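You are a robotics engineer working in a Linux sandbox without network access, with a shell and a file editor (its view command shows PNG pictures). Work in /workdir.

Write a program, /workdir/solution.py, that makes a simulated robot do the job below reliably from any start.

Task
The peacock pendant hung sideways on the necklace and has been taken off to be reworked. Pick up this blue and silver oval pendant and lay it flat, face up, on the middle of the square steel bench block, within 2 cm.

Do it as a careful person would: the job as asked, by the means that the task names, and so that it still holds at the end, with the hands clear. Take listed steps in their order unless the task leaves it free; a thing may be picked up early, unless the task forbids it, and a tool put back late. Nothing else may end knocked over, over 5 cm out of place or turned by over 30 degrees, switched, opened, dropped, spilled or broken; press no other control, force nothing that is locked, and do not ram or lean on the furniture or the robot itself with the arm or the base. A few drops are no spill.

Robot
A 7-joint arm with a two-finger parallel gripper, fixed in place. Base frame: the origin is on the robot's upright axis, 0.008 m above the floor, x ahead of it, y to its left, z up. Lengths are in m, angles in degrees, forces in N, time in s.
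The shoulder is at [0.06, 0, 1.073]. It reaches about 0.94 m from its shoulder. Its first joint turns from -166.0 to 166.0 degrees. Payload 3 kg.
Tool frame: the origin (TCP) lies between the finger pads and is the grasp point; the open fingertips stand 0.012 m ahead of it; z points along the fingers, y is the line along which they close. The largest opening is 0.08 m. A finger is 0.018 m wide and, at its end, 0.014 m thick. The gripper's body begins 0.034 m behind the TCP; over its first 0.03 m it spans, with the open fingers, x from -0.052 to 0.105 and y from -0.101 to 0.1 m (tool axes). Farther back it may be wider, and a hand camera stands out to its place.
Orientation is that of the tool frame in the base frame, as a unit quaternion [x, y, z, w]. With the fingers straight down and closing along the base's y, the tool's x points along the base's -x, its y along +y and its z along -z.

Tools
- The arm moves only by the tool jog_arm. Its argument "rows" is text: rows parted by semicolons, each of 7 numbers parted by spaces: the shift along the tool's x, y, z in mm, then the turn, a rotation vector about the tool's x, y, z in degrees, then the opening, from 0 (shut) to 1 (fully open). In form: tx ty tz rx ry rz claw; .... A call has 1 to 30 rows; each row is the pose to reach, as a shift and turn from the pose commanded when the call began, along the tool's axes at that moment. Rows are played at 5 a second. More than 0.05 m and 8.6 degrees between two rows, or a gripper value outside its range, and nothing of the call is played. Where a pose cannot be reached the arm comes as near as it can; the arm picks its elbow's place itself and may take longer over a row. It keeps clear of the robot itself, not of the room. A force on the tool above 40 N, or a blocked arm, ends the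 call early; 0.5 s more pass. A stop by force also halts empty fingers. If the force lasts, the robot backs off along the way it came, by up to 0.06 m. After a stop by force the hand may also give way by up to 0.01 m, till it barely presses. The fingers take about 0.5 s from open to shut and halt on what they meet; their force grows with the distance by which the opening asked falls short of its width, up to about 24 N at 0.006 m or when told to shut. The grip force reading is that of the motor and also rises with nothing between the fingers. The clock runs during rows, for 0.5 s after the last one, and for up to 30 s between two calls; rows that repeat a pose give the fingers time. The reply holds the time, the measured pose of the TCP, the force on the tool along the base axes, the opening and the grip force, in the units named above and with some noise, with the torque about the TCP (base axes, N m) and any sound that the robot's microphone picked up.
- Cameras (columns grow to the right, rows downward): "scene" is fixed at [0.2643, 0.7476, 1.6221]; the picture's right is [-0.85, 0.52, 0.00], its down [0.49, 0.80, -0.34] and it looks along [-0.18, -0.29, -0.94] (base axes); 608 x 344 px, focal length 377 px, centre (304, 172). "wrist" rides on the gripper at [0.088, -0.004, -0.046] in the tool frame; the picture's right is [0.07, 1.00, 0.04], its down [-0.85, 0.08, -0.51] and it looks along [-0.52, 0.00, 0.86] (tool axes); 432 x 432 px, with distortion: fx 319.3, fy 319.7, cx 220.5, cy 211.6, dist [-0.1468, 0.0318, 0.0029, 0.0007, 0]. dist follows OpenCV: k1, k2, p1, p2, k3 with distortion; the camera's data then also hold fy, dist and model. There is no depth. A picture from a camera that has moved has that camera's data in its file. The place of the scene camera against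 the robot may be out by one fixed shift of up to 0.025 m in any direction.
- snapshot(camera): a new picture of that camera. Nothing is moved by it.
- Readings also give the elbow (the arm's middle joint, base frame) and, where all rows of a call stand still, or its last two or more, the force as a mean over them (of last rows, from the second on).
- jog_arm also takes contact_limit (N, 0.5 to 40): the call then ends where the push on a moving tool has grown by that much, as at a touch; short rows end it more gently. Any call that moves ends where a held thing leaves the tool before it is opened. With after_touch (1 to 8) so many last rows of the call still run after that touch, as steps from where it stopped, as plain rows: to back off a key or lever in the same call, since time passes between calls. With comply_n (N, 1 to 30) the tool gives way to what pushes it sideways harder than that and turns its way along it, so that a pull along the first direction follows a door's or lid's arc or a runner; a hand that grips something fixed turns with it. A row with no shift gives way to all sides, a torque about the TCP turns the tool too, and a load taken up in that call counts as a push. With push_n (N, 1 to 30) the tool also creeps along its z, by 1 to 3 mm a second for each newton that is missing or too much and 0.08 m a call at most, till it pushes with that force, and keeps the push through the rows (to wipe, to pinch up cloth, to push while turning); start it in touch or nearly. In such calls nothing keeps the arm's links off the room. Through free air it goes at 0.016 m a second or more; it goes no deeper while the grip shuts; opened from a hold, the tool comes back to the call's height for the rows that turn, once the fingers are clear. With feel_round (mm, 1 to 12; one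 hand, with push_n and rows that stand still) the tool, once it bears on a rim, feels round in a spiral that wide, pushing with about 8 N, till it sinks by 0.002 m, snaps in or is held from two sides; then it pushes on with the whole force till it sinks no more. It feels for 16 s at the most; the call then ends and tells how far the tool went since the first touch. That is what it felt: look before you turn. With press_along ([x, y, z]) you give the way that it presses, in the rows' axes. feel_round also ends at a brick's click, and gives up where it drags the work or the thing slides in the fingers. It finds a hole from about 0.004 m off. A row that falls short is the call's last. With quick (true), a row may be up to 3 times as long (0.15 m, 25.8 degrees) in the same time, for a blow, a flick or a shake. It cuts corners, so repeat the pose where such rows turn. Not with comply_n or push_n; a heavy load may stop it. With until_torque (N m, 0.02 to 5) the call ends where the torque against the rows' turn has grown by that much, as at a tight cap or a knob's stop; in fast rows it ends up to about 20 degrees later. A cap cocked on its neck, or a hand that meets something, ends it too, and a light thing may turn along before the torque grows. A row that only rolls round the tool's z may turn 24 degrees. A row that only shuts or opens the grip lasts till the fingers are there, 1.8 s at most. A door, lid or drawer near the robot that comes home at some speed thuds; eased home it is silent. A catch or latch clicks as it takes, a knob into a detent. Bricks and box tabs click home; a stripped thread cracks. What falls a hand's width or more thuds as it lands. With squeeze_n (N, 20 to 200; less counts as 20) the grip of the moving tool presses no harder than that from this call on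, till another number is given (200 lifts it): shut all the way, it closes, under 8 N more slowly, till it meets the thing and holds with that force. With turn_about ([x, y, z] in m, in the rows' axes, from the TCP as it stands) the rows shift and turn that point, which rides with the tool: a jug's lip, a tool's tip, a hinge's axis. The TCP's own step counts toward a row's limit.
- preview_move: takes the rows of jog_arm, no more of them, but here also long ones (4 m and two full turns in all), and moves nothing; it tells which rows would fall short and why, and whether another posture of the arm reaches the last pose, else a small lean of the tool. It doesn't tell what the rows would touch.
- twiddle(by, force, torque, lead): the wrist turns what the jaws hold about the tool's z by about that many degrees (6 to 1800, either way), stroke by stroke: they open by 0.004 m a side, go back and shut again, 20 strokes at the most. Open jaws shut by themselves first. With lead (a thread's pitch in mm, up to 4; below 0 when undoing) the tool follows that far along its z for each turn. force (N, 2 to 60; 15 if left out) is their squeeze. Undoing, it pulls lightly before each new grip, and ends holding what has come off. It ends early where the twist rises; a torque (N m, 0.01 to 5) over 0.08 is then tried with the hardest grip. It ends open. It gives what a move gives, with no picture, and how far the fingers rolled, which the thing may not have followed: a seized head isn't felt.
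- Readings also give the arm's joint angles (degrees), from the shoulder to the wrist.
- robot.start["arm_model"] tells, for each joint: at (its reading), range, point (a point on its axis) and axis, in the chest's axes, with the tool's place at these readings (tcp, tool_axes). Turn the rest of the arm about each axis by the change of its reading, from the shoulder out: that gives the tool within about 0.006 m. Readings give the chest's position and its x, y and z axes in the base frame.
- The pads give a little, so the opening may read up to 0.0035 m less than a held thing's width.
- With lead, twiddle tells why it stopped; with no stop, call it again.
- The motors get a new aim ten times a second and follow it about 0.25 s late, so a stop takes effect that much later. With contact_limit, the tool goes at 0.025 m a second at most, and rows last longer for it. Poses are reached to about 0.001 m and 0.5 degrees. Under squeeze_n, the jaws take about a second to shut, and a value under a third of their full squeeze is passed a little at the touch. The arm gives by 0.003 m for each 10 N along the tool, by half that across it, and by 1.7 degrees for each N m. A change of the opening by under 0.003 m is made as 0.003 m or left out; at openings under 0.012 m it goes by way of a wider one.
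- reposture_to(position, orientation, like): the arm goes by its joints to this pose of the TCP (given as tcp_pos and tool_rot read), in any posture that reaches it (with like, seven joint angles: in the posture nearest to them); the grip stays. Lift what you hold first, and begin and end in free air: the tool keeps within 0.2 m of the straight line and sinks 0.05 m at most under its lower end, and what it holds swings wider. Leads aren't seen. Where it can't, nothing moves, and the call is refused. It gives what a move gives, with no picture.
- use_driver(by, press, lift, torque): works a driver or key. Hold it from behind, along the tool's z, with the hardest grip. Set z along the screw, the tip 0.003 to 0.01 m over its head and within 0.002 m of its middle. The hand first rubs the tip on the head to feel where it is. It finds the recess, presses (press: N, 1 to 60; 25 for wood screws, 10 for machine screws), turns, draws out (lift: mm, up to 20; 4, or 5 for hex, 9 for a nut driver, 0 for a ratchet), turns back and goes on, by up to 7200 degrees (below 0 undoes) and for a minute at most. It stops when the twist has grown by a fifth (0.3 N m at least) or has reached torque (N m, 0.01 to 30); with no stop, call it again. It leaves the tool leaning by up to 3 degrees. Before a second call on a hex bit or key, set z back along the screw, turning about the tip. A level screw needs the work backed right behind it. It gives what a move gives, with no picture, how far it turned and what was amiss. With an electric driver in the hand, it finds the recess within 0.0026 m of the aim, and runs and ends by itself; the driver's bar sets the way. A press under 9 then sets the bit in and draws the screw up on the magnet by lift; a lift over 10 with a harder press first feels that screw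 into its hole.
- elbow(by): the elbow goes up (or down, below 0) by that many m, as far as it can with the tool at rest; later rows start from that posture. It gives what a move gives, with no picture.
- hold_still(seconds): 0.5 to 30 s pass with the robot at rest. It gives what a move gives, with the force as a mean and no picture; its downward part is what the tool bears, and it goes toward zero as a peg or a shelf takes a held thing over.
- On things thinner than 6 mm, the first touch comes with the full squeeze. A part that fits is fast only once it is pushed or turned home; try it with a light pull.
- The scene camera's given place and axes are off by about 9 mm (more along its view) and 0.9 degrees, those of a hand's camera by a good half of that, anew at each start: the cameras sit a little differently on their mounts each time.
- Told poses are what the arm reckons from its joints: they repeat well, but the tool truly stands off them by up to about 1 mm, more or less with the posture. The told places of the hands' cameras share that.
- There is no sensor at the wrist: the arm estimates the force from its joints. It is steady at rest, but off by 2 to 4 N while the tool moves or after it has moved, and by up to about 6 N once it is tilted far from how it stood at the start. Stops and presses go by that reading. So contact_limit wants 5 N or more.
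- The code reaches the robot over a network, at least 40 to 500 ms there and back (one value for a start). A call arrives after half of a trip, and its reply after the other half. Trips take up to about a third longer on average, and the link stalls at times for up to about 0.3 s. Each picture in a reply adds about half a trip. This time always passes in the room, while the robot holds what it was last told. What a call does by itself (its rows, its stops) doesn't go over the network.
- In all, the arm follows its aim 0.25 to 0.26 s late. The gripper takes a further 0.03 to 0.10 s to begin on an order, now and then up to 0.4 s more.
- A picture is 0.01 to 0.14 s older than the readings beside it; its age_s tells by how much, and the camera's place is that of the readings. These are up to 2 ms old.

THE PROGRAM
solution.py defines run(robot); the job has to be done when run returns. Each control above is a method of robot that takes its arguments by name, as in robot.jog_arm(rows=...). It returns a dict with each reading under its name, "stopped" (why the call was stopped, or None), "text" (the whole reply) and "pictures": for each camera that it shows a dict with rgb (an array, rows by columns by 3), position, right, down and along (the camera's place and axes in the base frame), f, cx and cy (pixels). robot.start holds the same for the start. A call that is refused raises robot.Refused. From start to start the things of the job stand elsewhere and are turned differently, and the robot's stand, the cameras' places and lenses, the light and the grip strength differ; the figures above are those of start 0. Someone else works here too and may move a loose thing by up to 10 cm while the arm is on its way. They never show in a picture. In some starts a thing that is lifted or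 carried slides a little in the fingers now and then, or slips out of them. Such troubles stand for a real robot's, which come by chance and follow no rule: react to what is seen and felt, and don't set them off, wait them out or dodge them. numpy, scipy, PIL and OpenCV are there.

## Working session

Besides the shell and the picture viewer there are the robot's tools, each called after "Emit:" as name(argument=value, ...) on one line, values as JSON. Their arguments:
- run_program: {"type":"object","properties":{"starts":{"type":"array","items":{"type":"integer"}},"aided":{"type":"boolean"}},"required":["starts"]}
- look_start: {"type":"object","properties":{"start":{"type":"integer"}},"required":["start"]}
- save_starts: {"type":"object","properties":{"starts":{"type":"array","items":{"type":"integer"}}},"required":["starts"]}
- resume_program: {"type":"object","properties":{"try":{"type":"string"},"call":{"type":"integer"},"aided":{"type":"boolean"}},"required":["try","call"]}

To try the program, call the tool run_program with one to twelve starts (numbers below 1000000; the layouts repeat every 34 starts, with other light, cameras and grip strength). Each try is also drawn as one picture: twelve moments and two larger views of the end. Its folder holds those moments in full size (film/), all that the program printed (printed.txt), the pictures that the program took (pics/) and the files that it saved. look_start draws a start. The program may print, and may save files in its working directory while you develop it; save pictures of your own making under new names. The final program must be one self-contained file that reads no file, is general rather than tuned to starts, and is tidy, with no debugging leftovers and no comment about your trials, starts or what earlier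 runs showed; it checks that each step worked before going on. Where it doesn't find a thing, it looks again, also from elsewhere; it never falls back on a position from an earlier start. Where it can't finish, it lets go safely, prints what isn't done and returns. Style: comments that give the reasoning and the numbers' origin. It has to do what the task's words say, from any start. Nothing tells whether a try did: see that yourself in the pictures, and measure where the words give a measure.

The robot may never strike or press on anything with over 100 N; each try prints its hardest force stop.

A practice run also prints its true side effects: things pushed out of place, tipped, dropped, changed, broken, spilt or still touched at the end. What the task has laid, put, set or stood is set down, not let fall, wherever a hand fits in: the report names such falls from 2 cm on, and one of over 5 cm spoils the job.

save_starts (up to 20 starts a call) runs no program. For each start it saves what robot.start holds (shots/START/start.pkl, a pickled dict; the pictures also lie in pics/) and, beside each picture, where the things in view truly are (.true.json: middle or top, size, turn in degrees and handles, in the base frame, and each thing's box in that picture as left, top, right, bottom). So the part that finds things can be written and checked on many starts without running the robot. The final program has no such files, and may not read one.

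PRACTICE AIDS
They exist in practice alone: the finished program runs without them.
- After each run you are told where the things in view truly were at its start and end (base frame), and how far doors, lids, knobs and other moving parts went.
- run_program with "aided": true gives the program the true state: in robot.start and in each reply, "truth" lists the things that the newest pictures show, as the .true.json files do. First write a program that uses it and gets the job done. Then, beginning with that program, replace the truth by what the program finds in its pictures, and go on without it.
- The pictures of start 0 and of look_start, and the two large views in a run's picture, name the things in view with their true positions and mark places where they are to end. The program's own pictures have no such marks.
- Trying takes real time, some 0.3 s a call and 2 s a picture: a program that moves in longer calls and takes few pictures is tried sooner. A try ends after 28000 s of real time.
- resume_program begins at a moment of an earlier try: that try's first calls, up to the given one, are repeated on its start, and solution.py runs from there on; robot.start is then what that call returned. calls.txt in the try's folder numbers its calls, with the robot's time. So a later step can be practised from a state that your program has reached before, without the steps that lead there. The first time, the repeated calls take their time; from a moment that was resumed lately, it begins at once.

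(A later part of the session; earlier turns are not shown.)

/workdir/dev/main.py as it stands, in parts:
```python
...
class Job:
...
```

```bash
    # The arm's own poses are good to 1 mm, so true matches agree better than that.
    return (fit[:6], fit[6]) if np.median(np.abs(gaps(fit))) < 0.7 else None


# ---------------------------------------------------------------- the block

@dataclass
class Block:
    xy: np.ndarray
    heading: float
    top: float

    def covers(self, xy, margin=0.0):
        along_sides = (np.asarray(xy) - self.xy) @ unit([self.heading, self.heading + 90]).T
        return np.abs(along_sides).max(-1) < BLOCK_SIDE / 2 + margin


def straight_edges(gx, gy, normal):
    """How surely, 0 to 1, an edge with this normal passes each cell. Steel mirrors the room and
    may be lighter or darker than the bench, so any step counts, from some 2 % a cell."""
    across = np.linalg.norm(gx * normal[0] + gy * normal[1], axis=2)
    along = np.linalg.norm(gy * normal[0] - gx * normal[1], axis=2)
    return np.tanh(np.maximum(across - along, 0) / 0.02)


def side_points(normal, count):
    """Points along one side of the block's top, from its middle, short of the corners."""
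    along = np.linspace(-0.42, 0.42, count)[:, None] * [-normal[1], normal[0]]
    return BLOCK_SIDE * (normal / 2 + along)


def find_blocks(view, centre, half, step, bench):
    """The best (score, Block): four straight edges round a mostly plain square of its size."""
    top = TopView(view, centre, half, step, bench + BLOCK_HEIGHT)
    gx, gy = slopes(top.colour)
    seen = cv2.erode(np.uint8(top.seen), np.ones((5, 5)))
    busy = np.tanh(np.linalg.norm(np.dstack([gx, gy]), axis=2) / 0.04)
    # The lower third of the values counts, so that the pendant may lie on it; the bead box's
    # compartments are square too, but full of detail.
    inner = [top.shifted(blur(busy, 2), p) for p in 0.35 * BLOCK_SIDE * unit(np.arange(0, 360, 30))]
    busy = np.mean(np.sort(inner, 0)[:8], 0)
    headings, scores = np.arange(0, 90, 4), []
    for heading in headings:
        sides = []
        for normal in unit([heading, heading + 90]):
            edges = straight_edges(gx, gy, normal) * seen
            sides += [np.mean([top.shifted(edges, p) for p in side_points(n, 9)], 0)
                      for n in (normal, -normal)]
        scores.append((np.mean(sides, 0) + np.min(sides, 0)) / 2 - busy)
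    return [(score, Block(xy, heading, bench + BLOCK_HEIGHT))
            for score, xy, heading in top.peaks(scores, headings, BLOCK_SIDE, 3)]


def block_support(view, block):
    """How well, 0 to 1, the sides that the hand leaves in view lie where they were (to 3 mm)."""
    top = TopView(view, block.xy, BLOCK_SIDE, MM, block.top)
    gx, gy = slopes(top.colour)
    seen = cv2.erode(np.float32(top.seen), np.ones((9, 9)))
    support = []
    for normal in unit(block.heading + np.arange(4) * 90):
        points = block.xy + side_points(normal, 30)
        points = points[top.sample(seen, points) > 0.99]
        if len(points) >= 10:
            edges = straight_edges(gx, gy, normal)
            support.append(max(top.sample(edges, points + normal * d * MM).mean() for d in range(-3, 4)))
    return min(support, default=0.0)


# ---------------------------------------------------------------- the pendant

@dataclass
class Pendant:
    xy: np.ndarray      # the stone's middle
    ground: float       # the height of what it lies on
    heading: float      # of its long axis
    outline: float      # how much of its rim lies on the oval, 0 to 1
    blue: float         # the share of the oval that is deep blue

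    @property
    def face_up(self):
        # The silver peacock hides a good half of the face; the back is bare stone.
        return self.blue < 0.68


def oval(heading, count, scale=1.0):
    """Points round the stone's rim, from its middle, and their outward normals."""
    a, b = STONE_AXES
    t = unit(np.arange(count) * 360 / count)
    axes = unit([heading, heading + 90])
    normals = t * [b, a] / np.linalg.norm(t * [b, a], axis=1)[:, None]
    return t * [a * scale, b * scale] @ axes, normals @ axes


def in_oval(offsets, heading, a, b):
    return np.hypot(offsets @ unit(heading) / a, offsets @ unit(heading + 90) / b) < 1


def blueness(colour):
    return colour[..., 2] - (colour[..., 0] + colour[..., 1]) / 2


def stone_slopes(colour):
    """Slopes of how much a cell looks like the stone: bluer than the ground, and dark in red."""
    return slopes(np.clip(blueness(colour), 0, 0.5) + 0.6 * np.clip(-colour[..., 0], 0, 1.5))


def guess_pendant(view, centre, half, ground, count):
    """The best (score, place, heading) for a dark, bluish oval of the pendant's size."""
    top = TopView(view, centre, half, 1.5 * MM, ground + RIM_HEIGHT)
    colour = top.against_ground()
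    gx, gy = stone_slopes(colour)
    # Copper discs are as large and as dark, but red.
    tint = np.clip(0.6 + 3 * blur(blueness(colour), 4), 0.1, 1)
    # Parts of the pliers and of the robot fit the oval too, but go on beyond it.
    unlike_ground = np.minimum(np.abs(colour).max(2) / 0.5, 1)
    beyond = np.mean([top.shifted(unlike_ground, p) for p in 25 * MM * unit(np.arange(0, 360, 20))], 0)
    headings, scores = np.arange(0, 180, 20), []
    for heading in headings:
        rim = [top.shifted(np.tanh(np.maximum(-gx * n[0] - gy * n[1], 0) / 0.04), p)
               for p, n in zip(*oval(heading, 16))]
        scores.append(np.mean(rim, 0) * tint * (1 - 0.7 * beyond))
    return top.peaks(scores, headings, 30 * MM, count)


def fit_pendant(view, xy, heading, ground):
    """Fits the oval to the stone's rim near a guess, in a hand camera's picture."""
    top = TopView(view, xy, 45 * MM, 0.5 * MM, ground + RIM_HEIGHT)
    colour = blur(top.against_ground(), 1)
    blue = np.clip(blueness(colour) / 0.5, 0, 1)
    gx, gy = stone_slopes(colour)

    def outline(p):  # p: shift in mm, turn in steps of 5 degrees, size in steps of 5 %
        points, normals = oval(heading + 5 * p[2], 64, 1 + 0.05 * p[3])
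        points = points + xy + p[:2] * MM
        inward = -top.sample(gx, points) * normals[:, 0] - top.sample(gy, points) * normals[:, 1]
        spilt = top.sample(blue, points + normals * 1.5 * MM)
        return np.mean(np.tanh(np.maximum(inward, 0) / 0.06) - 0.7 * spilt)

    starts = [np.array([*p, 0.0]) for p in product(range(-4, 5, 2), range(-4, 5, 2), range(-9, 10, 3))]
    fits = [minimize(lambda p: 0.04 * p[3] ** 2 - outline(p), start, method="Nelder-Mead",
                     options={"initial_simplex": start + np.vstack([np.zeros(4), np.eye(4)]),
                              "xatol": 0.05, "fatol": 1e-3})
            for start in sorted(starts, key=outline)[-4:]]
    p = min(fits, key=lambda fit: fit.fun).x
    middle, turned = xy + p[:2] * MM, heading + 5 * p[2]
    # The stone is much darker than the bench, which the purple pliers' handles are not.
    deep_blue = (blue > 0.5) & (colour[..., 0] < -0.5)
    inside = in_oval(top.xy - middle, turned, *(0.9 * np.array(STONE_AXES)))
    return Pendant(middle, ground, turned, outline(p), deep_blue[inside].mean())


def find_pendant(view, centre, half, bench, block):
    """The pendant in a hand camera's picture, on the bench or on the block, or None."""
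    found = []
    for ground, middle, span in ((bench, centre, half), (block.top, block.xy, BLOCK_SIDE)):
        for _, xy, heading in guess_pendant(view, middle, span, ground, 4):
            on_block = block.covers(view.carried_to(xy, ground + RIM_HEIGHT, block.top + RIM_HEIGHT))
            if on_block == (ground == block.top):
                found.append(fit_pendant(view, xy, heading, ground))
    # The peacock hides up to half of the rim and, seen aslant, most of the blue.
    found = [p for p in found if p.outline > 0.3 and p.blue > 0.08]
    return max(found, key=lambda p: p.outline + min(p.blue, 0.3), default=None)


# ---------------------------------------------------------------- the grasp

@dataclass
class Grasp:
    turn: float         # of the hand from the pendant's long axis
    shift: float        # along the pads, from the pendant's middle
    room: float         # between each open finger and the pendant

    @property
    def span(self):
        """The pendant's width along the line in which the fingers close."""
        c, s = unit(self.turn)
        return 2 * float(np.hypot(STONE_AXES[1] * c, PENDANT_LENGTH / 2 * s))

    def place(self, pendant):
        return pendant.xy + self.shift * unit(pendant.heading + self.turn)


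def clutter(view, pendant, block):
    """A top view about the pendant, and its cells where something else stands."""
    top = TopView(view, pendant.xy, 0.07, MM, pendant.ground + RIM_HEIGHT)
    if pendant.ground == block.top:
        return top, np.zeros_like(top.seen)
    colour = blur(top.against_ground(), 0.8)
    tinted = np.linalg.norm(colour - colour.mean(2, keepdims=True), axis=2) > 0.15
    # Shadows are dark too, so grey things are told by their sharp edges.
    sharp = np.hypot(*slopes(top.colour.mean(2))) > 0.04
    taken = (tinted | sharp) & top.seen
    # The pendant itself, with 3 mm for blur; its top shows further from the camera than it is.
    lean = view.carried_to(pendant.xy, pendant.ground + PENDANT_HEIGHT, pendant.ground + RIM_HEIGHT) - pendant.xy
    for part, scale in ((0, 1), (0.4, 0.95), (1, 0.75)):
        taken &= ~in_oval(top.xy - pendant.xy - part * lean, pendant.heading,
                          scale * PENDANT_LENGTH / 2 + 3 * MM, scale * STONE_AXES[1] + 3 * MM)
    return top, taken | block.covers(top.xy, 2 * MM)


def plan_grasp(view, pendant, block, failed):
    """The grasp whose fingers come down and close over bare bench. It is best straight across
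    the stone's middle with room to spare; `failed` holds the turns that didn't work here."""
    top, taken = clutter(view, pendant, block)
    cells = top.xy[taken]

    def cost(grasp):
        heading = pendant.heading + grasp.turn
        offsets = np.abs((cells - grasp.place(pendant)) @ unit([heading, heading + 90]).T)
        gaps = (offsets - [FINGER_WIDTH / 2, grasp.span / 2 + grasp.room + FINGER_THICKNESS]).max(1)
        # Each square mm under a finger counts in full, and less so up to 3 mm beside it.
        crowding = np.clip(1 - gaps / (3 * MM), 0, 1).sum()
        tried = sum(abs(wrap(grasp.turn - turn, period=180)) < 25 for turn in failed)
        return crowding + 0.2 * abs(grasp.turn) + abs(grasp.shift) / MM - 0.8 * grasp.room / MM + 60 * tried

    # The hand is placed to about 2 mm, so 3 mm is the least room; a 4 mm shift leaves the
    # stone's widest point well on the 18 mm pads.
    return min((Grasp(turn, shift * MM, room * MM) for turn, shift, room in
                product(range(-80, 91, 10), (0, -2, 2, -4, 4), (7, 5, 3))), key=cost)


# ---------------------------------------------------------------- the arm

def hand_rotation(heading, lean=0.0):
    """Fingers down, with the camera looking along `heading`; `lean` turns it towards straight down."""
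    return Rotation.from_euler("ZY", [heading, 180 + lean], degrees=True)


def free_heading(heading, xy):
    """The same heading, counted so that a turn to it stays in the last joint's range. That joint
    reads about azimuth less heading, and the middle of its range is -45 degrees."""
    return wrap(heading, azimuth(xy) + 45)


class Arm:
    def __init__(self, robot):
        self.robot = robot
        self.state = robot.start
        self.opening = FULL_OPENING  # as last asked for
        self.mount = np.zeros(6)

    @property
    def position(self):
        return np.array(self.state["tcp_pos"])

    @property
    def rotation(self):
        return Rotation.from_quat(self.state["tool_rot"])

    @property
    def heading(self):
        x, y, _ = self.rotation.apply([0, 1, 0])
        return free_heading(np.degrees(np.arctan2(-x, y)), self.position)

    @property
    def width(self):
        return self.state["gripper_width"]

    def play(self, rows, **options):
        """Plays rows of (shift in m, turn in degrees, opening in m). True unless it was stopped."""
        text = ";".join(" ".join(f"{v:.3f}" for v in (*np.divide(shift, MM), *turn, opening / FULL_OPENING))
                        for shift, turn, opening in rows)
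        self.state = self.robot.jog_arm(rows=text, **options)
        return not self.state["stopped"]

    def move(self, xy, z, heading=None, lean=0.0, step=0.04, **options):
        """Goes in a straight line, by `step` a row. True unless it was stopped. The rows are
        reckoned from the measured pose, as a stop or the end of its reach resets the arm's aim."""
        start, goal = self.position, np.array([*xy, z])
        first = np.array([self.heading, np.degrees(np.arcsin(self.rotation.apply([1, 0, 0])[2]))])
        last = np.array([first[0] if heading is None else free_heading(heading, xy), lean])
        # Rows may turn 8.6 degrees; 20 of them at 7.5 keep a call under half a turn.
        count = int(np.ceil(max(distance(start, goal) / step, distance(first, last) / 7.5, 1)))
        for parts in np.array_split(np.arange(1, count + 1) / count, np.ceil(count / 20)):
            here, back = self.position, self.rotation.inv()
            if parts[0] > 1 / count:
                start_gap = distance(here, start + (goal - start) * (parts[0] - 1 / count))
                if start_gap > 8 * MM:
                    return False
            rows = [(back.apply(start + (goal - start) * part - here),
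                     (back * hand_rotation(*(first + (last - first) * part))).as_rotvec(degrees=True),
                     self.opening) for part in parts]
            if not self.play(rows + rows[-1:], **options):  # the repeated row lets it come to rest
                return False
        return True

    def rise(self, height, step=0.02):
        """Straight back along the fingers."""
        count = int(np.ceil(height / step))
        return self.play([((0, 0, -height * (k + 1) / count), (0, 0, 0), self.opening) for k in range(count)])

    def touch_down(self, xy, z):
        """Sinks towards z until it touches. True if it did. Rows of 2.5 mm keep the touch light."""
        return not self.move(xy, z, step=2.5 * MM, contact_limit=TOUCH)

    def set_opening(self, opening):
        """By 6 mm a row, so that the fingers meet and leave the pendant slowly."""
        steps = np.linspace(self.width, opening, int(abs(opening - self.width) / (6 * MM)) + 2)[1:]
        self.opening = opening
        return self.play([((0, 0, 0), (0, 0, 0), np.clip(w, 0, FULL_OPENING)) for w in (*steps, opening)])

    def look(self):
        """A picture by the hand camera, with the fingers and what they hold marked as hidden."""
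        picture = self.robot.snapshot(camera="wrist")["pictures"]["wrist"]
        inner = self.width / 2
        # With 3 mm to spare. The fingers spread outwards on their way to the gripper's body.
        x, outer = FINGER_WIDTH / 2 + 3 * MM, inner + FINGER_THICKNESS + 3 * MM
        finger = [*product((-x, x), (inner - 3 * MM, outer), (TIP + 3 * MM, -TIP)),
                  *product((-x, x), (outer, outer + 0.03), (-0.034,))]
        hidden = [np.array(finger) * [1, side, 1] for side in (-1, 1)]
        if self.opening == 0:
            x = PENDANT_LENGTH / 2 + 3 * MM
            hidden.append(np.array(list(product((-x, x), (-inner, inner), (0, TIP + 3 * MM)))))
        return View(picture, self.mount, [self.position + self.rotation.apply(h) for h in hidden])


# ---------------------------------------------------------------- the job

class Job:
    def __init__(self, robot):
        self.robot = robot
        self.arm = Arm(robot)
        self.scene = View(robot.start["pictures"]["scene"])
        self.bench = USUAL_BENCH
        self.block = None
        self.failed_grasps = []  # (the pendant's place, the hand's heading)

    def look_from(self, xy, z, heading=None, lean=0.0):
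        """Rises first where it has to, so that it never travels among the things."""
        arm = self.arm
        safe = min(z, self.bench + LOOK_HEIGHT)
        if arm.position[2] < safe - 5 * MM:
            arm.rise(safe - arm.position[2])
        arm.move(xy, z, azimuth(xy) if heading is None else heading, lean)
        return arm.look()

    # ---- finding things

    def scene_hints(self, thing):
        """Places within reach where the scene picture may show the thing, best first."""
        centre = self.scene.aim(self.bench)
        if thing == "block":
            places = [block.xy for _, block in find_blocks(self.scene, centre, 0.55, 2 * MM, self.bench)]
        else:
            places = [xy for _, xy, _ in guess_pendant(self.scene, centre, 0.55, self.bench, 12)]
        # The scene camera's places are out by up to 5 cm; the robot's stand fills the first 30.
        return [xy for xy in places if 0.3 < distance(xy, SHOULDER) < REACH + 0.05][:4]

    def places_to_look(self, thing, last_seen):
        """Where it was last seen, what the scene camera suggests, and then all the bench nearby."""
        if last_seen is not None:
            yield last_seen
        else:
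            yield from self.scene_hints(thing)
        centre = self.scene.aim(self.bench)
        # A new scene picture, with the arm drawn back and to the side so that it hides little.
        aside = SHOULDER + 0.42 * unit(azimuth(centre) + 45)
        self.look_from(aside, self.bench + SEARCH_HEIGHT)
        self.scene = View(self.robot.snapshot(camera="scene")["pictures"]["scene"])
        yield from self.scene_hints(thing)
        for radius, turns in ((0.48, range(40, -41, -20)), (0.68, range(-30, 31, 15))):
            for turn in turns:
                yield SHOULDER + radius * unit(azimuth(centre) + turn)

    def survey(self, xy):
        """A wide picture about a place. The camera looks outwards, so the hand stays short of it."""
        return self.look_from(pulled_in(xy, min(distance(xy, SHOULDER) - 0.02, REACH - 0.08)),
                              self.bench + SEARCH_HEIGHT)

    def calibrate_camera(self):
        """Five pictures of one patch of bench. A step aside gives its height roughly, a step down
        and a turn give the camera's level errors, and a lean its error in height."""
        arm = self.arm
        for hint in [*self.scene_hints("block")[:1], self.scene.aim(self.bench), *self.scene_hints("pendant")]:
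            spot = pulled_in(hint, 0.58)  # where the leaning hand is still well within reach
            out = azimuth(spot)
            views = [self.look_from(spot + side * 0.025 * unit(out + 90), self.bench + 0.23, out)
                     for side in (-1, 1)]
            rough = calibrate(views, spot, self.bench)
            if rough is None:
                continue
            z = rough[1] + 0.11
            views += [self.look_from(spot, z, out), self.look_from(spot, z, out + 110),
                      self.look_from(spot + 0.07 * unit(out + 110), z + 0.01, out + 110, lean=25)]
            arm.move(spot, z + 0.03)
            exact = calibrate(views, spot, rough[1])
            if exact is not None:
                arm.mount, self.bench = exact
                return
        raise GiveUp("the bench top could not be measured, so the pendant was left where it is")

    def block_in(self, view):
        found = find_blocks(view, view.aim(self.bench), 0.18, MM, self.bench)
        # The block's four edges score 0.4 and more; the edges of other things stay under 0.2.
        return found[0][1] if found and found[0][0] > 0.27 else None

    def locate_block(self, last_seen=None):
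        for xy in self.places_to_look("block", last_seen):
            self.block = self.block_in(self.survey(xy))
            if self.block:
                return
        raise GiveUp("the bench block was not found, so the pendant is not on it")

    def pendant_in(self, view, half=0.12):
        return find_pendant(view, view.aim(self.bench), half, self.bench, self.block)

    def locate_pendant(self, last_seen):
        for xy in self.places_to_look("pendant", last_seen):
            pendant = self.pendant_in(self.survey(xy), 0.2)
            if pendant:
                return pendant
        raise GiveUp("the pendant was not found, so it is not known to be on the block")

    # ---- handling

    def hand_heading(self, axis, xy):
        """The fingers close alike either way round: takes the way nearer to the hand's heading,
        of those that leave the last joint 40 degrees from its ends."""
        middle = azimuth(xy) + 45
        return wrap(axis, np.clip(self.arm.heading, middle - 35, middle + 35), period=180)

    def holding(self):
        # Less than this is no grip across the rim, even with the pads' 3.5 mm of give.
        return self.arm.width > 2 * STONE_AXES[1] - 5 * MM

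    def line_up(self, pendant):
        """Brings the open fingers just over the pendant. Someone may move it meanwhile, so it
        has to lie the same in two pictures in a row. Gives it and the grasp, or None if lost."""
        arm = self.arm
        for _ in range(6):
            view = self.look_from(pulled_in(pendant.xy, REACH - 0.02), pendant.ground + LOOK_HEIGHT,
                                  self.hand_heading(pendant.heading, pendant.xy))
            before, pendant = pendant, self.pendant_in(view)
            if pendant is None:
                return None
            if distance(before.xy, pendant.xy) > 0.02:
                continue
            if not pendant.face_up:
                raise GiveUp("the pendant lies face down and was not turned over")
            failed = [heading - pendant.heading for xy, heading in self.failed_grasps
                      if distance(xy, pendant.xy) < 0.01]
            grasp = plan_grasp(view, pendant, self.block, failed)
            arm.opening = grasp.span + 2 * grasp.room
            heading = self.hand_heading(pendant.heading + grasp.turn, pendant.xy)
            if abs(heading - arm.heading) > 20:
                arm.move(arm.position[:2], arm.position[2], heading)
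            arm.move(grasp.place(pendant), pendant.ground + READY_HEIGHT, heading, step=0.02)
            again = self.pendant_in(arm.look())
            # The two views' fits differ by up to 3 mm and 10 degrees for a pendant at rest.
            if (again and distance(again.xy, pendant.xy) < 4 * MM
                    and abs(wrap(again.heading - pendant.heading, period=180)) < 15):
                return pendant, grasp
            pendant = again or pendant
        return None

    def pick_up(self, pendant, grasp):
        """Gives the TCP's height over the held pendant's underside, or None if it isn't held."""
        arm = self.arm
        xy, down = grasp.place(pendant), pendant.ground + TIP
        # The rim is only 4 mm up and a higher grip rolls the stone over, so the fingertips feel
        # for the ground. A touch over 3 mm early is on something else.
        arm.touch_down(xy, down - 6 * MM)
        if arm.position[2] < down + 3 * MM and distance(arm.position[:2], xy) < 3 * MM:
            touched = arm.position[2]
            arm.rise(1.2 * MM)  # so that the fingers neither drag here nor reach the block later
            arm.set_opening(0.0)
            if self.holding() and arm.width < grasp.span + 3 * MM:
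                return TIP + arm.position[2] - touched
            arm.set_opening(grasp.span + 2 * grasp.room)
        self.failed_grasps.append((pendant.xy, arm.heading))
        return None

    def carry_to_block(self):
        """Brings the pendant over the block's middle. False if it was lost on the way."""
        arm = self.arm
        z = self.bench + TIP + CARRY_LIFT
        arm.rise(z - arm.position[2], step=0.01)
        for _ in range(3):
            if not self.holding():
                return False
            middle = azimuth(self.block.xy) + 45
            arm.move(self.block.xy, z, np.clip(arm.heading, middle - 125, middle + 125), step=0.025)
            if not self.holding():
                return False
            if distance(arm.position[:2], self.block.xy) < 0.01 and block_support(arm.look(), self.block) > 0.2:
                return True
            # The block may have been moved. From a little higher it shows whole.
            self.block = self.block_in(self.look_from(arm.position[:2], z + 0.03, arm.heading)) or self.block
        return self.holding()

    def set_down(self, hold):
        """Lowers the pendant until the block bears it, and lets go. False if no block is felt."""
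        arm = self.arm
        xy, z = self.block.xy, self.block.top + hold
        touched = arm.touch_down(xy, z - 5 * MM)
        if touched and self.holding() and arm.position[2] > z + 3 * MM:
            # Either the pendant has slid lower in the fingers, or the force reading erred.
            touched = arm.touch_down(xy, z - 5 * MM)
        if not touched:
            return False
        self.let_go()
        return True

    def let_go(self):
        # The press is eased first: fingers that open against the block drag it along.
        self.arm.rise(1 * MM)
        self.arm.set_opening(min(max(self.arm.width, 2 * STONE_AXES[1]) + 12 * MM, FULL_OPENING))

    def inspect(self):
        """The pendant as it lies now, with the block measured anew from the same picture."""
        self.arm.opening = max(self.arm.opening, 2 * STONE_AXES[1] + 12 * MM)
        view = self.look_from(pulled_in(self.arm.position[:2], REACH - 0.02),
                              self.block.top + LOOK_HEIGHT + 0.03, self.arm.heading)
        block = self.block_in(view)
        if block:
            self.block = block
        elif block_support(view, self.block) < 0.2:
            self.locate_block(self.block.xy)
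        return self.pendant_in(view)

    def in_place(self, pendant):
        # Half of the 2 cm that are allowed; the rest is left for the error of measuring.
        return (pendant.ground == self.block.top and pendant.face_up
                and distance(pendant.xy, self.block.xy) < 0.01)

    def do(self):
        self.calibrate_camera()
        self.locate_block()
        pendant = last_seen = None
        for _ in range(8):
            pendant = pendant or self.locate_pendant(last_seen)
            if self.in_place(pendant):
                return
            lined_up = self.line_up(pendant)
            hold = lined_up and self.pick_up(*lined_up)
            if hold and self.carry_to_block() and not self.set_down(hold):
                raise GiveUp("no block was felt under the pendant, so it is not on it")
            last_seen = self.arm.position[:2]
            pendant = self.inspect() if hold else None
        if not (pendant and self.in_place(pendant)):
            raise GiveUp("the pendant could not be brought to the block's middle")

    def withdraw(self):
        """Puts down whatever is still held and leaves the hand well clear."""
        arm = self.arm
        if arm.opening == 0 and self.holding():
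            arm.touch_down(arm.position[:2], self.bench + TIP - 5 * MM)
            self.let_go()
        z = self.bench + SEARCH_HEIGHT
        if arm.position[2] < z - 0.1:
            arm.rise(z - 0.1 - arm.position[2])
        arm.move(pulled_in(arm.position[:2], 0.6), max(z, arm.position[2]))


def run(robot):
    job = Job(robot)
    try:
        job.do()
        print("Done: the pendant lies face up on the middle of the bench block.")
    except (GiveUp, robot.Refused) as reason:
        print(f"Not done: {reason}.")
    job.withdraw()
E
cat > dev/t10.py <<'E'
import pickle,sys
from data import *
from main import *
import main
S=pickle.load(open('dev/pend.pkl','rb')); D=logs(); E={}; FP=[]
np.set_printoptions(precision=2,suppress=True,linewidth=150)
def hid(r):
    class R:
        start=r['pose']
        def snapshot(s,camera): return r
    a=Arm(R()); a.opening=0 if r['pose']['gripper_force']>10 else 0.08; return a.look().hidden
cal={}
for s,tag,pic,m,z,p in S:
    if tag=='p220': cal[s]=(m,z)
for s,L in D.items():
    m,z=cal[s]
    for tag,r in L[1:]:
        v=View(r['pictures']['wrist'],m,hid(r)); p=r['T']['peacock pendant']; b=r['T']['bench block face']
        B=Block(np.array(b['top'][:2]),b['yaw']+6,z+BLOCK_HEIGHT)
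        if tag[0] in'pb' or tag[:5]=='after':
            for _,xy,h in guess_pendant(v,v.aim(z),0.2,z,4):
                if distance(xy,p['centre'][:2])>0.035:
                    f=fit_pendant(v,xy,h,z)
                    if f.outline>0.15 and f.blue>0.04: FP.append((round(f.outline,2),round(f.blue,2),s,tag,f.xy.round(3)))
        if tag[0]=='p' or tag[:5]=='after':
            f=find_pendant(v,v.aim(z),0.15,z,B)
            if f is None: print('miss',s,tag); continue
            d=(f.xy-p['centre'][:2])*1000
            E.setdefault(tag,[]).append([d@unit(p['yaw']+90),d@unit(p['yaw']),(f.heading-p['yaw'])%180-90,f.outline,f.blue])
        if tag[0]=='b' or tag in('after','after2'):
            F=find_blocks(v,v.aim(z),0.18,MM,z); d=(F[0][1].xy-b['top'][:2])*1000
            E.setdefault('B'+tag,[]).append([*d,F[0][0],F[1][0] if len(F)>1 else 0,block_support(v,B)])
        if tag=='over':
            E.setdefault('over',[]).append([block_support(v,B)]+[block_support(v,Block(B.xy+0.012*unit(a),B.heading,B.top)) for a in range(0,360,45)])
for t,e in E.items():
    e=np.array(e); print(t,len(e),'min',e.min(0),'max',e.max(0))
for f in sorted(FP,key=lambda f:-f[0])[:8]: print(f)
E
python dev/t10.py
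```

```text
Bb220 12 min [-0.91 -1.93  0.47  0.1   0.43] max [2.08 2.27 0.86 0.22 1.  ]
Bb100 12 min [-2.   -1.84  0.58  0.04  0.67] max [1.62 2.02 0.87 0.14 0.99]
Bb100r 4 min [-2.27 -2.14  0.67  0.06  0.86] max [1.91 0.28 0.74 0.11 0.99]
p220 12 min [-1.51 -1.05 -1.24  0.36  0.22] max [1.17 1.12 4.64 0.74 0.46]
p100r 12 min [-0.41 -1.05 -3.97  0.39  0.21] max [0.85 0.95 7.7  0.71 0.41]
p100 18 min [-1.74 -1.03 -1.62  0.44  0.16] max [1.04 1.25 5.43 0.8  0.53]
p50 18 min [-2.07 -1.38 -2.7   0.41  0.13] max [1.14 1.18 4.49 0.68 0.49]
p25 15 min [-2.7  -1.25 -2.67  0.39  0.08] max [0.97 1.17 5.18 0.66 0.49]
after2 12 min [-0.73 -1.12 -1.97  0.4   0.16] max [1.27 1.03 5.61 0.61 0.43]
Bafter2 12 min [-291.12   -2.35    0.11    0.09    0.  ] max [  1.98 318.14   0.66   0.23   1.  ]
over 8 min [0.84 0.25 0.11 0.16 0.12 0.1  0.22 0.14 0.17] max [1.   0.8  0.32 0.63 0.39 0.52 0.83 0.85 0.94]
after 8 min [-1.34 -0.74 -1.25  0.56  0.18] max [0.38 1.22 4.29 0.68 0.48]
Bafter 8 min [-0.54 -3.58  0.45  0.04  0.69] max [2.93 0.07 0.66 0.12 0.99]
p220s 8 min [-1.71 -0.57 -1.47  0.37  0.22] max [1.2  1.24 5.19 0.71 0.48]
p120t 8 min [-1.35 -0.46 -0.25  0.47  0.28] max [0.82 1.07 7.43 0.74 0.44]
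p100a 8 min [-1.62 -0.3  -1.56  0.38  0.23] max [0.71 1.06 4.43 0.79 0.52]
(np.float64(0.28), np.float64(0.17), 2, 'p100', array([0.17, 0.34]))
(np.float64(0.27), np.float64(0.37), 3, 'b220', array([0.61, 0.67]))
(np.float64(0.27), np.float64(0.32), 3, 'after2', array([0.61, 0.73]))
(np.float64(0.26), np.float64(0.14), 14, 'b100', array([0.51, 0.68]))
(np.float64(0.25), np.float64(0.4), 3, 'p220', array([0.62, 0.73]))
(np.float64(0.25), np.float64(0.05), 22, 'b100', array([0.45, 0.74]))
(np.float64(0.24), np.float64(0.23), 3, 'p220', array([0.6 , 0.67]))
(np.float64(0.24), np.float64(0.54), 14, 'after', array([0.51, 0.69]))
```

```bash
cd /workdir; sed -i 's/self.block) > 0.2:/self.block) > 0.4:/; s/self.block) < 0.2:/self.block) < 0.4:/' dev/main.py
cat > dev/trace.py <<'E'


# ---- development tracing (not part of the final program)
import pickle as _pk, time as _time
_LOG=open('log.txt','w'); _VIEWS=[]
np.set_printoptions(precision=4,suppress=True,linewidth=200)
def _s(x):
    if isinstance(x,View): return 'V%d'%getattr(x,'n',-1)
    if isinstance(x,(float,np.floating)): return '%.4g'%x
    if isinstance(x,(tuple,list)): return '('+','.join(_s(y) for y in x[:6])+')'
    if hasattr(x,'__dataclass_fields__'): return type(x).__name__+_s(list(x.__dict__.values()))
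    if isinstance(x,(Job,Arm)): return ''
    return str(x)
def _wrap(owner,name):
    f=owner[name] if isinstance(owner,dict) else getattr(owner,name)
    def g(*a,**k):
        r=f(*a,**k); extra=''
        if name=='look': r.n=len(_VIEWS); _VIEWS.append(dict(picture=r.picture,hidden=r.hidden,mount=a[0].mount,state=a[0].state))
        if name=='play':
            s=a[0].state; a=(len(a[1]),); extra='t%.1f %s h%.0f w%.4f F%s %s %s'%(s['time'],s['tcp_pos'],_ARM[0].heading,s['gripper_width'],s['ft_force'],(s['stopped'] or '')[:60],'REACH' if 'out of reach' in s['text'] else '')
        print(name,_s(a) if name in('play','pendant_in','block_in','block_support') else '','->',_s(r),extra,file=_LOG,flush=True); return r
    if isinstance(owner,dict): owner[name]=g
    else: setattr(owner,name,g)
for _n in ('calibrate','plan_grasp','block_support'): _wrap(globals(),_n)
for _n in ('play','look'): _wrap(Arm,_n)
for _n in ('scene_hints','block_in','pendant_in','pick_up','carry_to_block','set_down','in_place'): _wrap(Job,_n)
_ARM=[]; _JOB=[]; _ji=Job.__init__
def _init(self,robot): _ji(self,robot); _ARM.append(self.arm); _JOB.append(self)
Job.__init__=_init
_run=run
def run(robot):
    try: _run(robot)
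    finally: _pk.dump(dict(views=_VIEWS,bench=_JOB[0].bench,mount=_ARM[0].mount,block=_JOB[0].block and _JOB[0].block.__dict__),open('views.pkl','wb'))
E
cat dev/main.py dev/trace.py > solution.py
```

```text
(no output)
```

Emit:
run_program(starts=[0,1,22,4])

```text
start 0: the program ran to its end; ended at 67 s after 38 calls; force stops 0; side effects: none; picture: runs/006_start0/film.png
truly, at the start (base frame, m): peacock pendant middle [0.299, 0.437, 0.757], turned 134.0 degrees; bench block face top [0.362, 0.672, 0.771], turned -54.0 degrees
truly, at the end (base frame, m): peacock pendant middle [0.361, 0.668, 0.776], turned 137.0 degrees; bench block face top [0.362, 0.672, 0.771], turned -54.0 degrees; turquoise bead middle [0.421, 0.558, 0.756], turned 60.0 degrees; steel bench block middle [0.362, 0.672, 0.761], turned -48.0 degrees; copper disc middle [0.246, 0.691, 0.752], turned -66.0 degrees; copper disc middle [0.318, 0.745, 0.752], turned -41.0 degrees; copper disc middle [0.357, 0.774, 0.752], turned 10.0 degrees; flat-nose pliers middle [0.559, 0.606, 0.756], turned 21.0 degrees; flat-nose pliers handle middle [0.538, 0.637, 0.756], turned to -0.0 degrees (shut 17.0, open 0.0); digital caliper middle [0.463, 0.826, 0.756], turned -81.0 degrees; caliper slide middle [0.471, 0.856, 0.758], slid to 0.022 (shut 0.0, open 0.1); chain-nose pliers middle [0.634, 0.393, 0.756], turned -82.0 degrees; chasing hammer middle [0.282, 0.836, 0.764], turned 86.0 degrees; chain-nose pliers handle middle [0.666, 0.405, 0.756], turned to -0.0 degrees (shut 17.0, open 0.0); amethyst bead middle [0.665, 0.708, 0.76], turned 49.0 degrees; bead organiser box middle [0.633, 0.768, 0.765], turned -92.0 degrees
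truly, parts that move: flat-nose pliers handle turns from 17 (shut) to 0 (open) degrees: -0 at the start, -0 to -0 on the way, -0 at the end; chain-nose pliers handle turns from 17 (shut) to 0 (open) degrees: -0 at the start, -0 to -0 on the way, -0 at the end; caliper slide slides from 0 (shut) to 100 (open) mm: 22 at the start, 22 to 22 on the way, 22 at the end
Done: the pendant lies face up on the middle of the bench block.

start 1: the program ran to its end; ended at 51 s after 32 calls; force stops 0; side effects: none; picture: runs/006_start1/film.png
truly, at the start (base frame, m): peacock pendant middle [0.464, 0.375, 0.772], turned -101.0 degrees; bench block face top [0.433, 0.654, 0.785], turned -62.0 degrees; copper disc middle [0.335, 0.65, 0.767], turned -97.0 degrees
truly, at the end (base frame, m): peacock pendant middle [0.434, 0.654, 0.791], turned -101.0 degrees; bench block face top [0.433, 0.654, 0.785], turned -62.0 degrees; turquoise bead middle [0.471, 0.511, 0.77], turned 47.0 degrees; copper disc middle [0.335, 0.65, 0.767], turned -97.0 degrees; steel bench block middle [0.433, 0.654, 0.775], turned -56.0 degrees; flat-nose pliers handle middle [0.513, 0.491, 0.77], turned to -0.0 degrees (shut 17.0, open 0.0); flat-nose pliers middle [0.544, 0.472, 0.77], turned 45.0 degrees; copper disc middle [0.396, 0.737, 0.767], turned -32.0 degrees; copper disc middle [0.376, 0.754, 0.767], turned -33.0 degrees; carnelian bead middle [0.535, 0.678, 0.77], turned -95.0 degrees; caliper slide middle [0.478, 0.794, 0.772], slid to 0.022 (shut 0.0, open 0.1); digital caliper middle [0.502, 0.776, 0.77], turned -12.0 degrees; chasing hammer middle [0.337, 0.79, 0.778], turned 53.0 degrees; chain-nose pliers handle middle [0.64, 0.35, 0.77], turned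 to -0.0 degrees (shut 17.0, open 0.0); chain-nose pliers middle [0.651, 0.316, 0.77], turned 5.0 degrees; tiger eye bead middle [0.712, 0.662, 0.776], turned 60.0 degrees
truly, parts that move: flat-nose pliers handle turns from 17 (shut) to 0 (open) degrees: -0 at the start, -0 to -0 on the way, -0 at the end; chain-nose pliers handle turns from 17 (shut) to 0 (open) degrees: -0 at the start, -0 to -0 on the way, -0 at the end; caliper slide slides from 0 (shut) to 100 (open) mm: 22 at the start, 22 to 22 on the way, 22 at the end
Done: the pendant lies face up on the middle of the bench block.

start 22: the program ran to its end; ended at 59 s after 32 calls; force stops 0; side effects: none; picture: runs/006_start22/film.png
truly, at the start (base frame, m): peacock pendant middle [0.082, 0.564, 0.767], turned -40.0 degrees; bench block face top [0.362, 0.716, 0.78], turned -39.0 degrees; copper disc middle [0.258, 0.734, 0.762], turned -54.0 degrees; copper disc middle [0.261, 0.781, 0.762], turned -84.0 degrees; turquoise bead middle [0.394, 0.623, 0.765], turned 3.0 degrees; steel bench block middle [0.362, 0.716, 0.771], turned -33.0 degrees; flat-nose pliers middle [0.479, 0.549, 0.765], turned 11.0 degrees; flat-nose pliers handle middle [0.465, 0.581, 0.766], turned to -0.0 degrees (shut 17.0, open 0.0); copper disc middle [0.409, 0.763, 0.762], turned -5.0 degrees; caliper slide middle [0.38, 0.813, 0.768], slid to 0.022 (shut 0.0, open 0.1)
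truly, at the end (base frame, m): peacock pendant middle [0.365, 0.719, 0.786], turned -40.0 degrees; bench block face top [0.362, 0.716, 0.78], turned -39.0 degrees; turquoise bead middle [0.394, 0.623, 0.765], turned 3.0 degrees; flat-nose pliers middle [0.479, 0.549, 0.765], turned 11.0 degrees; steel bench block middle [0.362, 0.716, 0.771], turned -33.0 degrees; flat-nose pliers handle middle [0.465, 0.581, 0.766], turned to -0.0 degrees (shut 17.0, open 0.0); copper disc middle [0.258, 0.734, 0.762], turned -54.0 degrees; copper disc middle [0.261, 0.781, 0.762], turned -84.0 degrees; copper disc middle [0.409, 0.763, 0.762], turned -5.0 degrees; digital caliper middle [0.39, 0.785, 0.766], turned -47.0 degrees; caliper slide middle [0.38, 0.813, 0.768], slid to 0.022 (shut 0.0, open 0.1); chasing hammer middle [0.214, 0.855, 0.774], turned 29.0 degrees
truly, parts that move: flat-nose pliers handle turns from 17 (shut) to 0 (open) degrees: -0 at the start, -0 to -0 on the way, -0 at the end; caliper slide slides from 0 (shut) to 100 (open) mm: 22 at the start, 22 to 22 on the way, 22 at the end
Done: the pendant lies face up on the middle of the bench block.

start 4: the program ran to its end; ended at 53 s after 33 calls; force stops 0; side effects: none; picture: runs/006_start4/film.png
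truly, at the start (base frame, m): peacock pendant middle [0.204, 0.528, 0.769], turned 176.0 degrees; bench block face top [0.391, 0.723, 0.782], turned -37.0 degrees
truly, at the end (base frame, m): peacock pendant middle [0.391, 0.724, 0.788], turned 174.0 degrees; bench block face top [0.391, 0.723, 0.782], turned -37.0 degrees; turquoise bead middle [0.405, 0.611, 0.767], turned 3.0 degrees; copper disc middle [0.317, 0.725, 0.764], turned -67.0 degrees; steel bench block middle [0.391, 0.723, 0.772], turned -31.0 degrees; carnelian bead middle [0.474, 0.667, 0.767], turned -9.0 degrees; copper disc middle [0.296, 0.764, 0.764], turned -12.0 degrees; flat-nose pliers handle middle [0.558, 0.594, 0.767], turned to -0.0 degrees (shut 17.0, open 0.0); flat-nose pliers middle [0.591, 0.584, 0.767], turned 59.0 degrees; copper disc middle [0.402, 0.837, 0.764], turned -76.0 degrees; howlite bead middle [0.584, 0.75, 0.771], turned -14.0 degrees; howlite bead middle [0.59, 0.767, 0.771], turned 127.0 degrees; ear wire middle [0.628, 0.705, 0.767], turned -6.0 degrees; howlite bead middle [0.615, 0.742, 0.771], turned 80.0 degrees; jasper bead middle [0.593, 0.788, 0.772], turned -14.0 degrees; tiger eye bead middle [0.633, 0.738, 0.773], turned 33.0 degrees
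truly, parts that move: flat-nose pliers handle turns from 17 (shut) to 0 (open) degrees: -0 at the start, -0 to -0 on the way, -0 at the end; chain-nose pliers handle turns from 17 (shut) to 0 (open) degrees: -0 at the start, -0 to -0 on the way, -0 at the end; caliper slide slides from 0 (shut) to 100 (open) mm: 22 at the start, 22 to 22 on the way, 22 at the end
Done: the pendant lies face up on the middle of the bench block.
```

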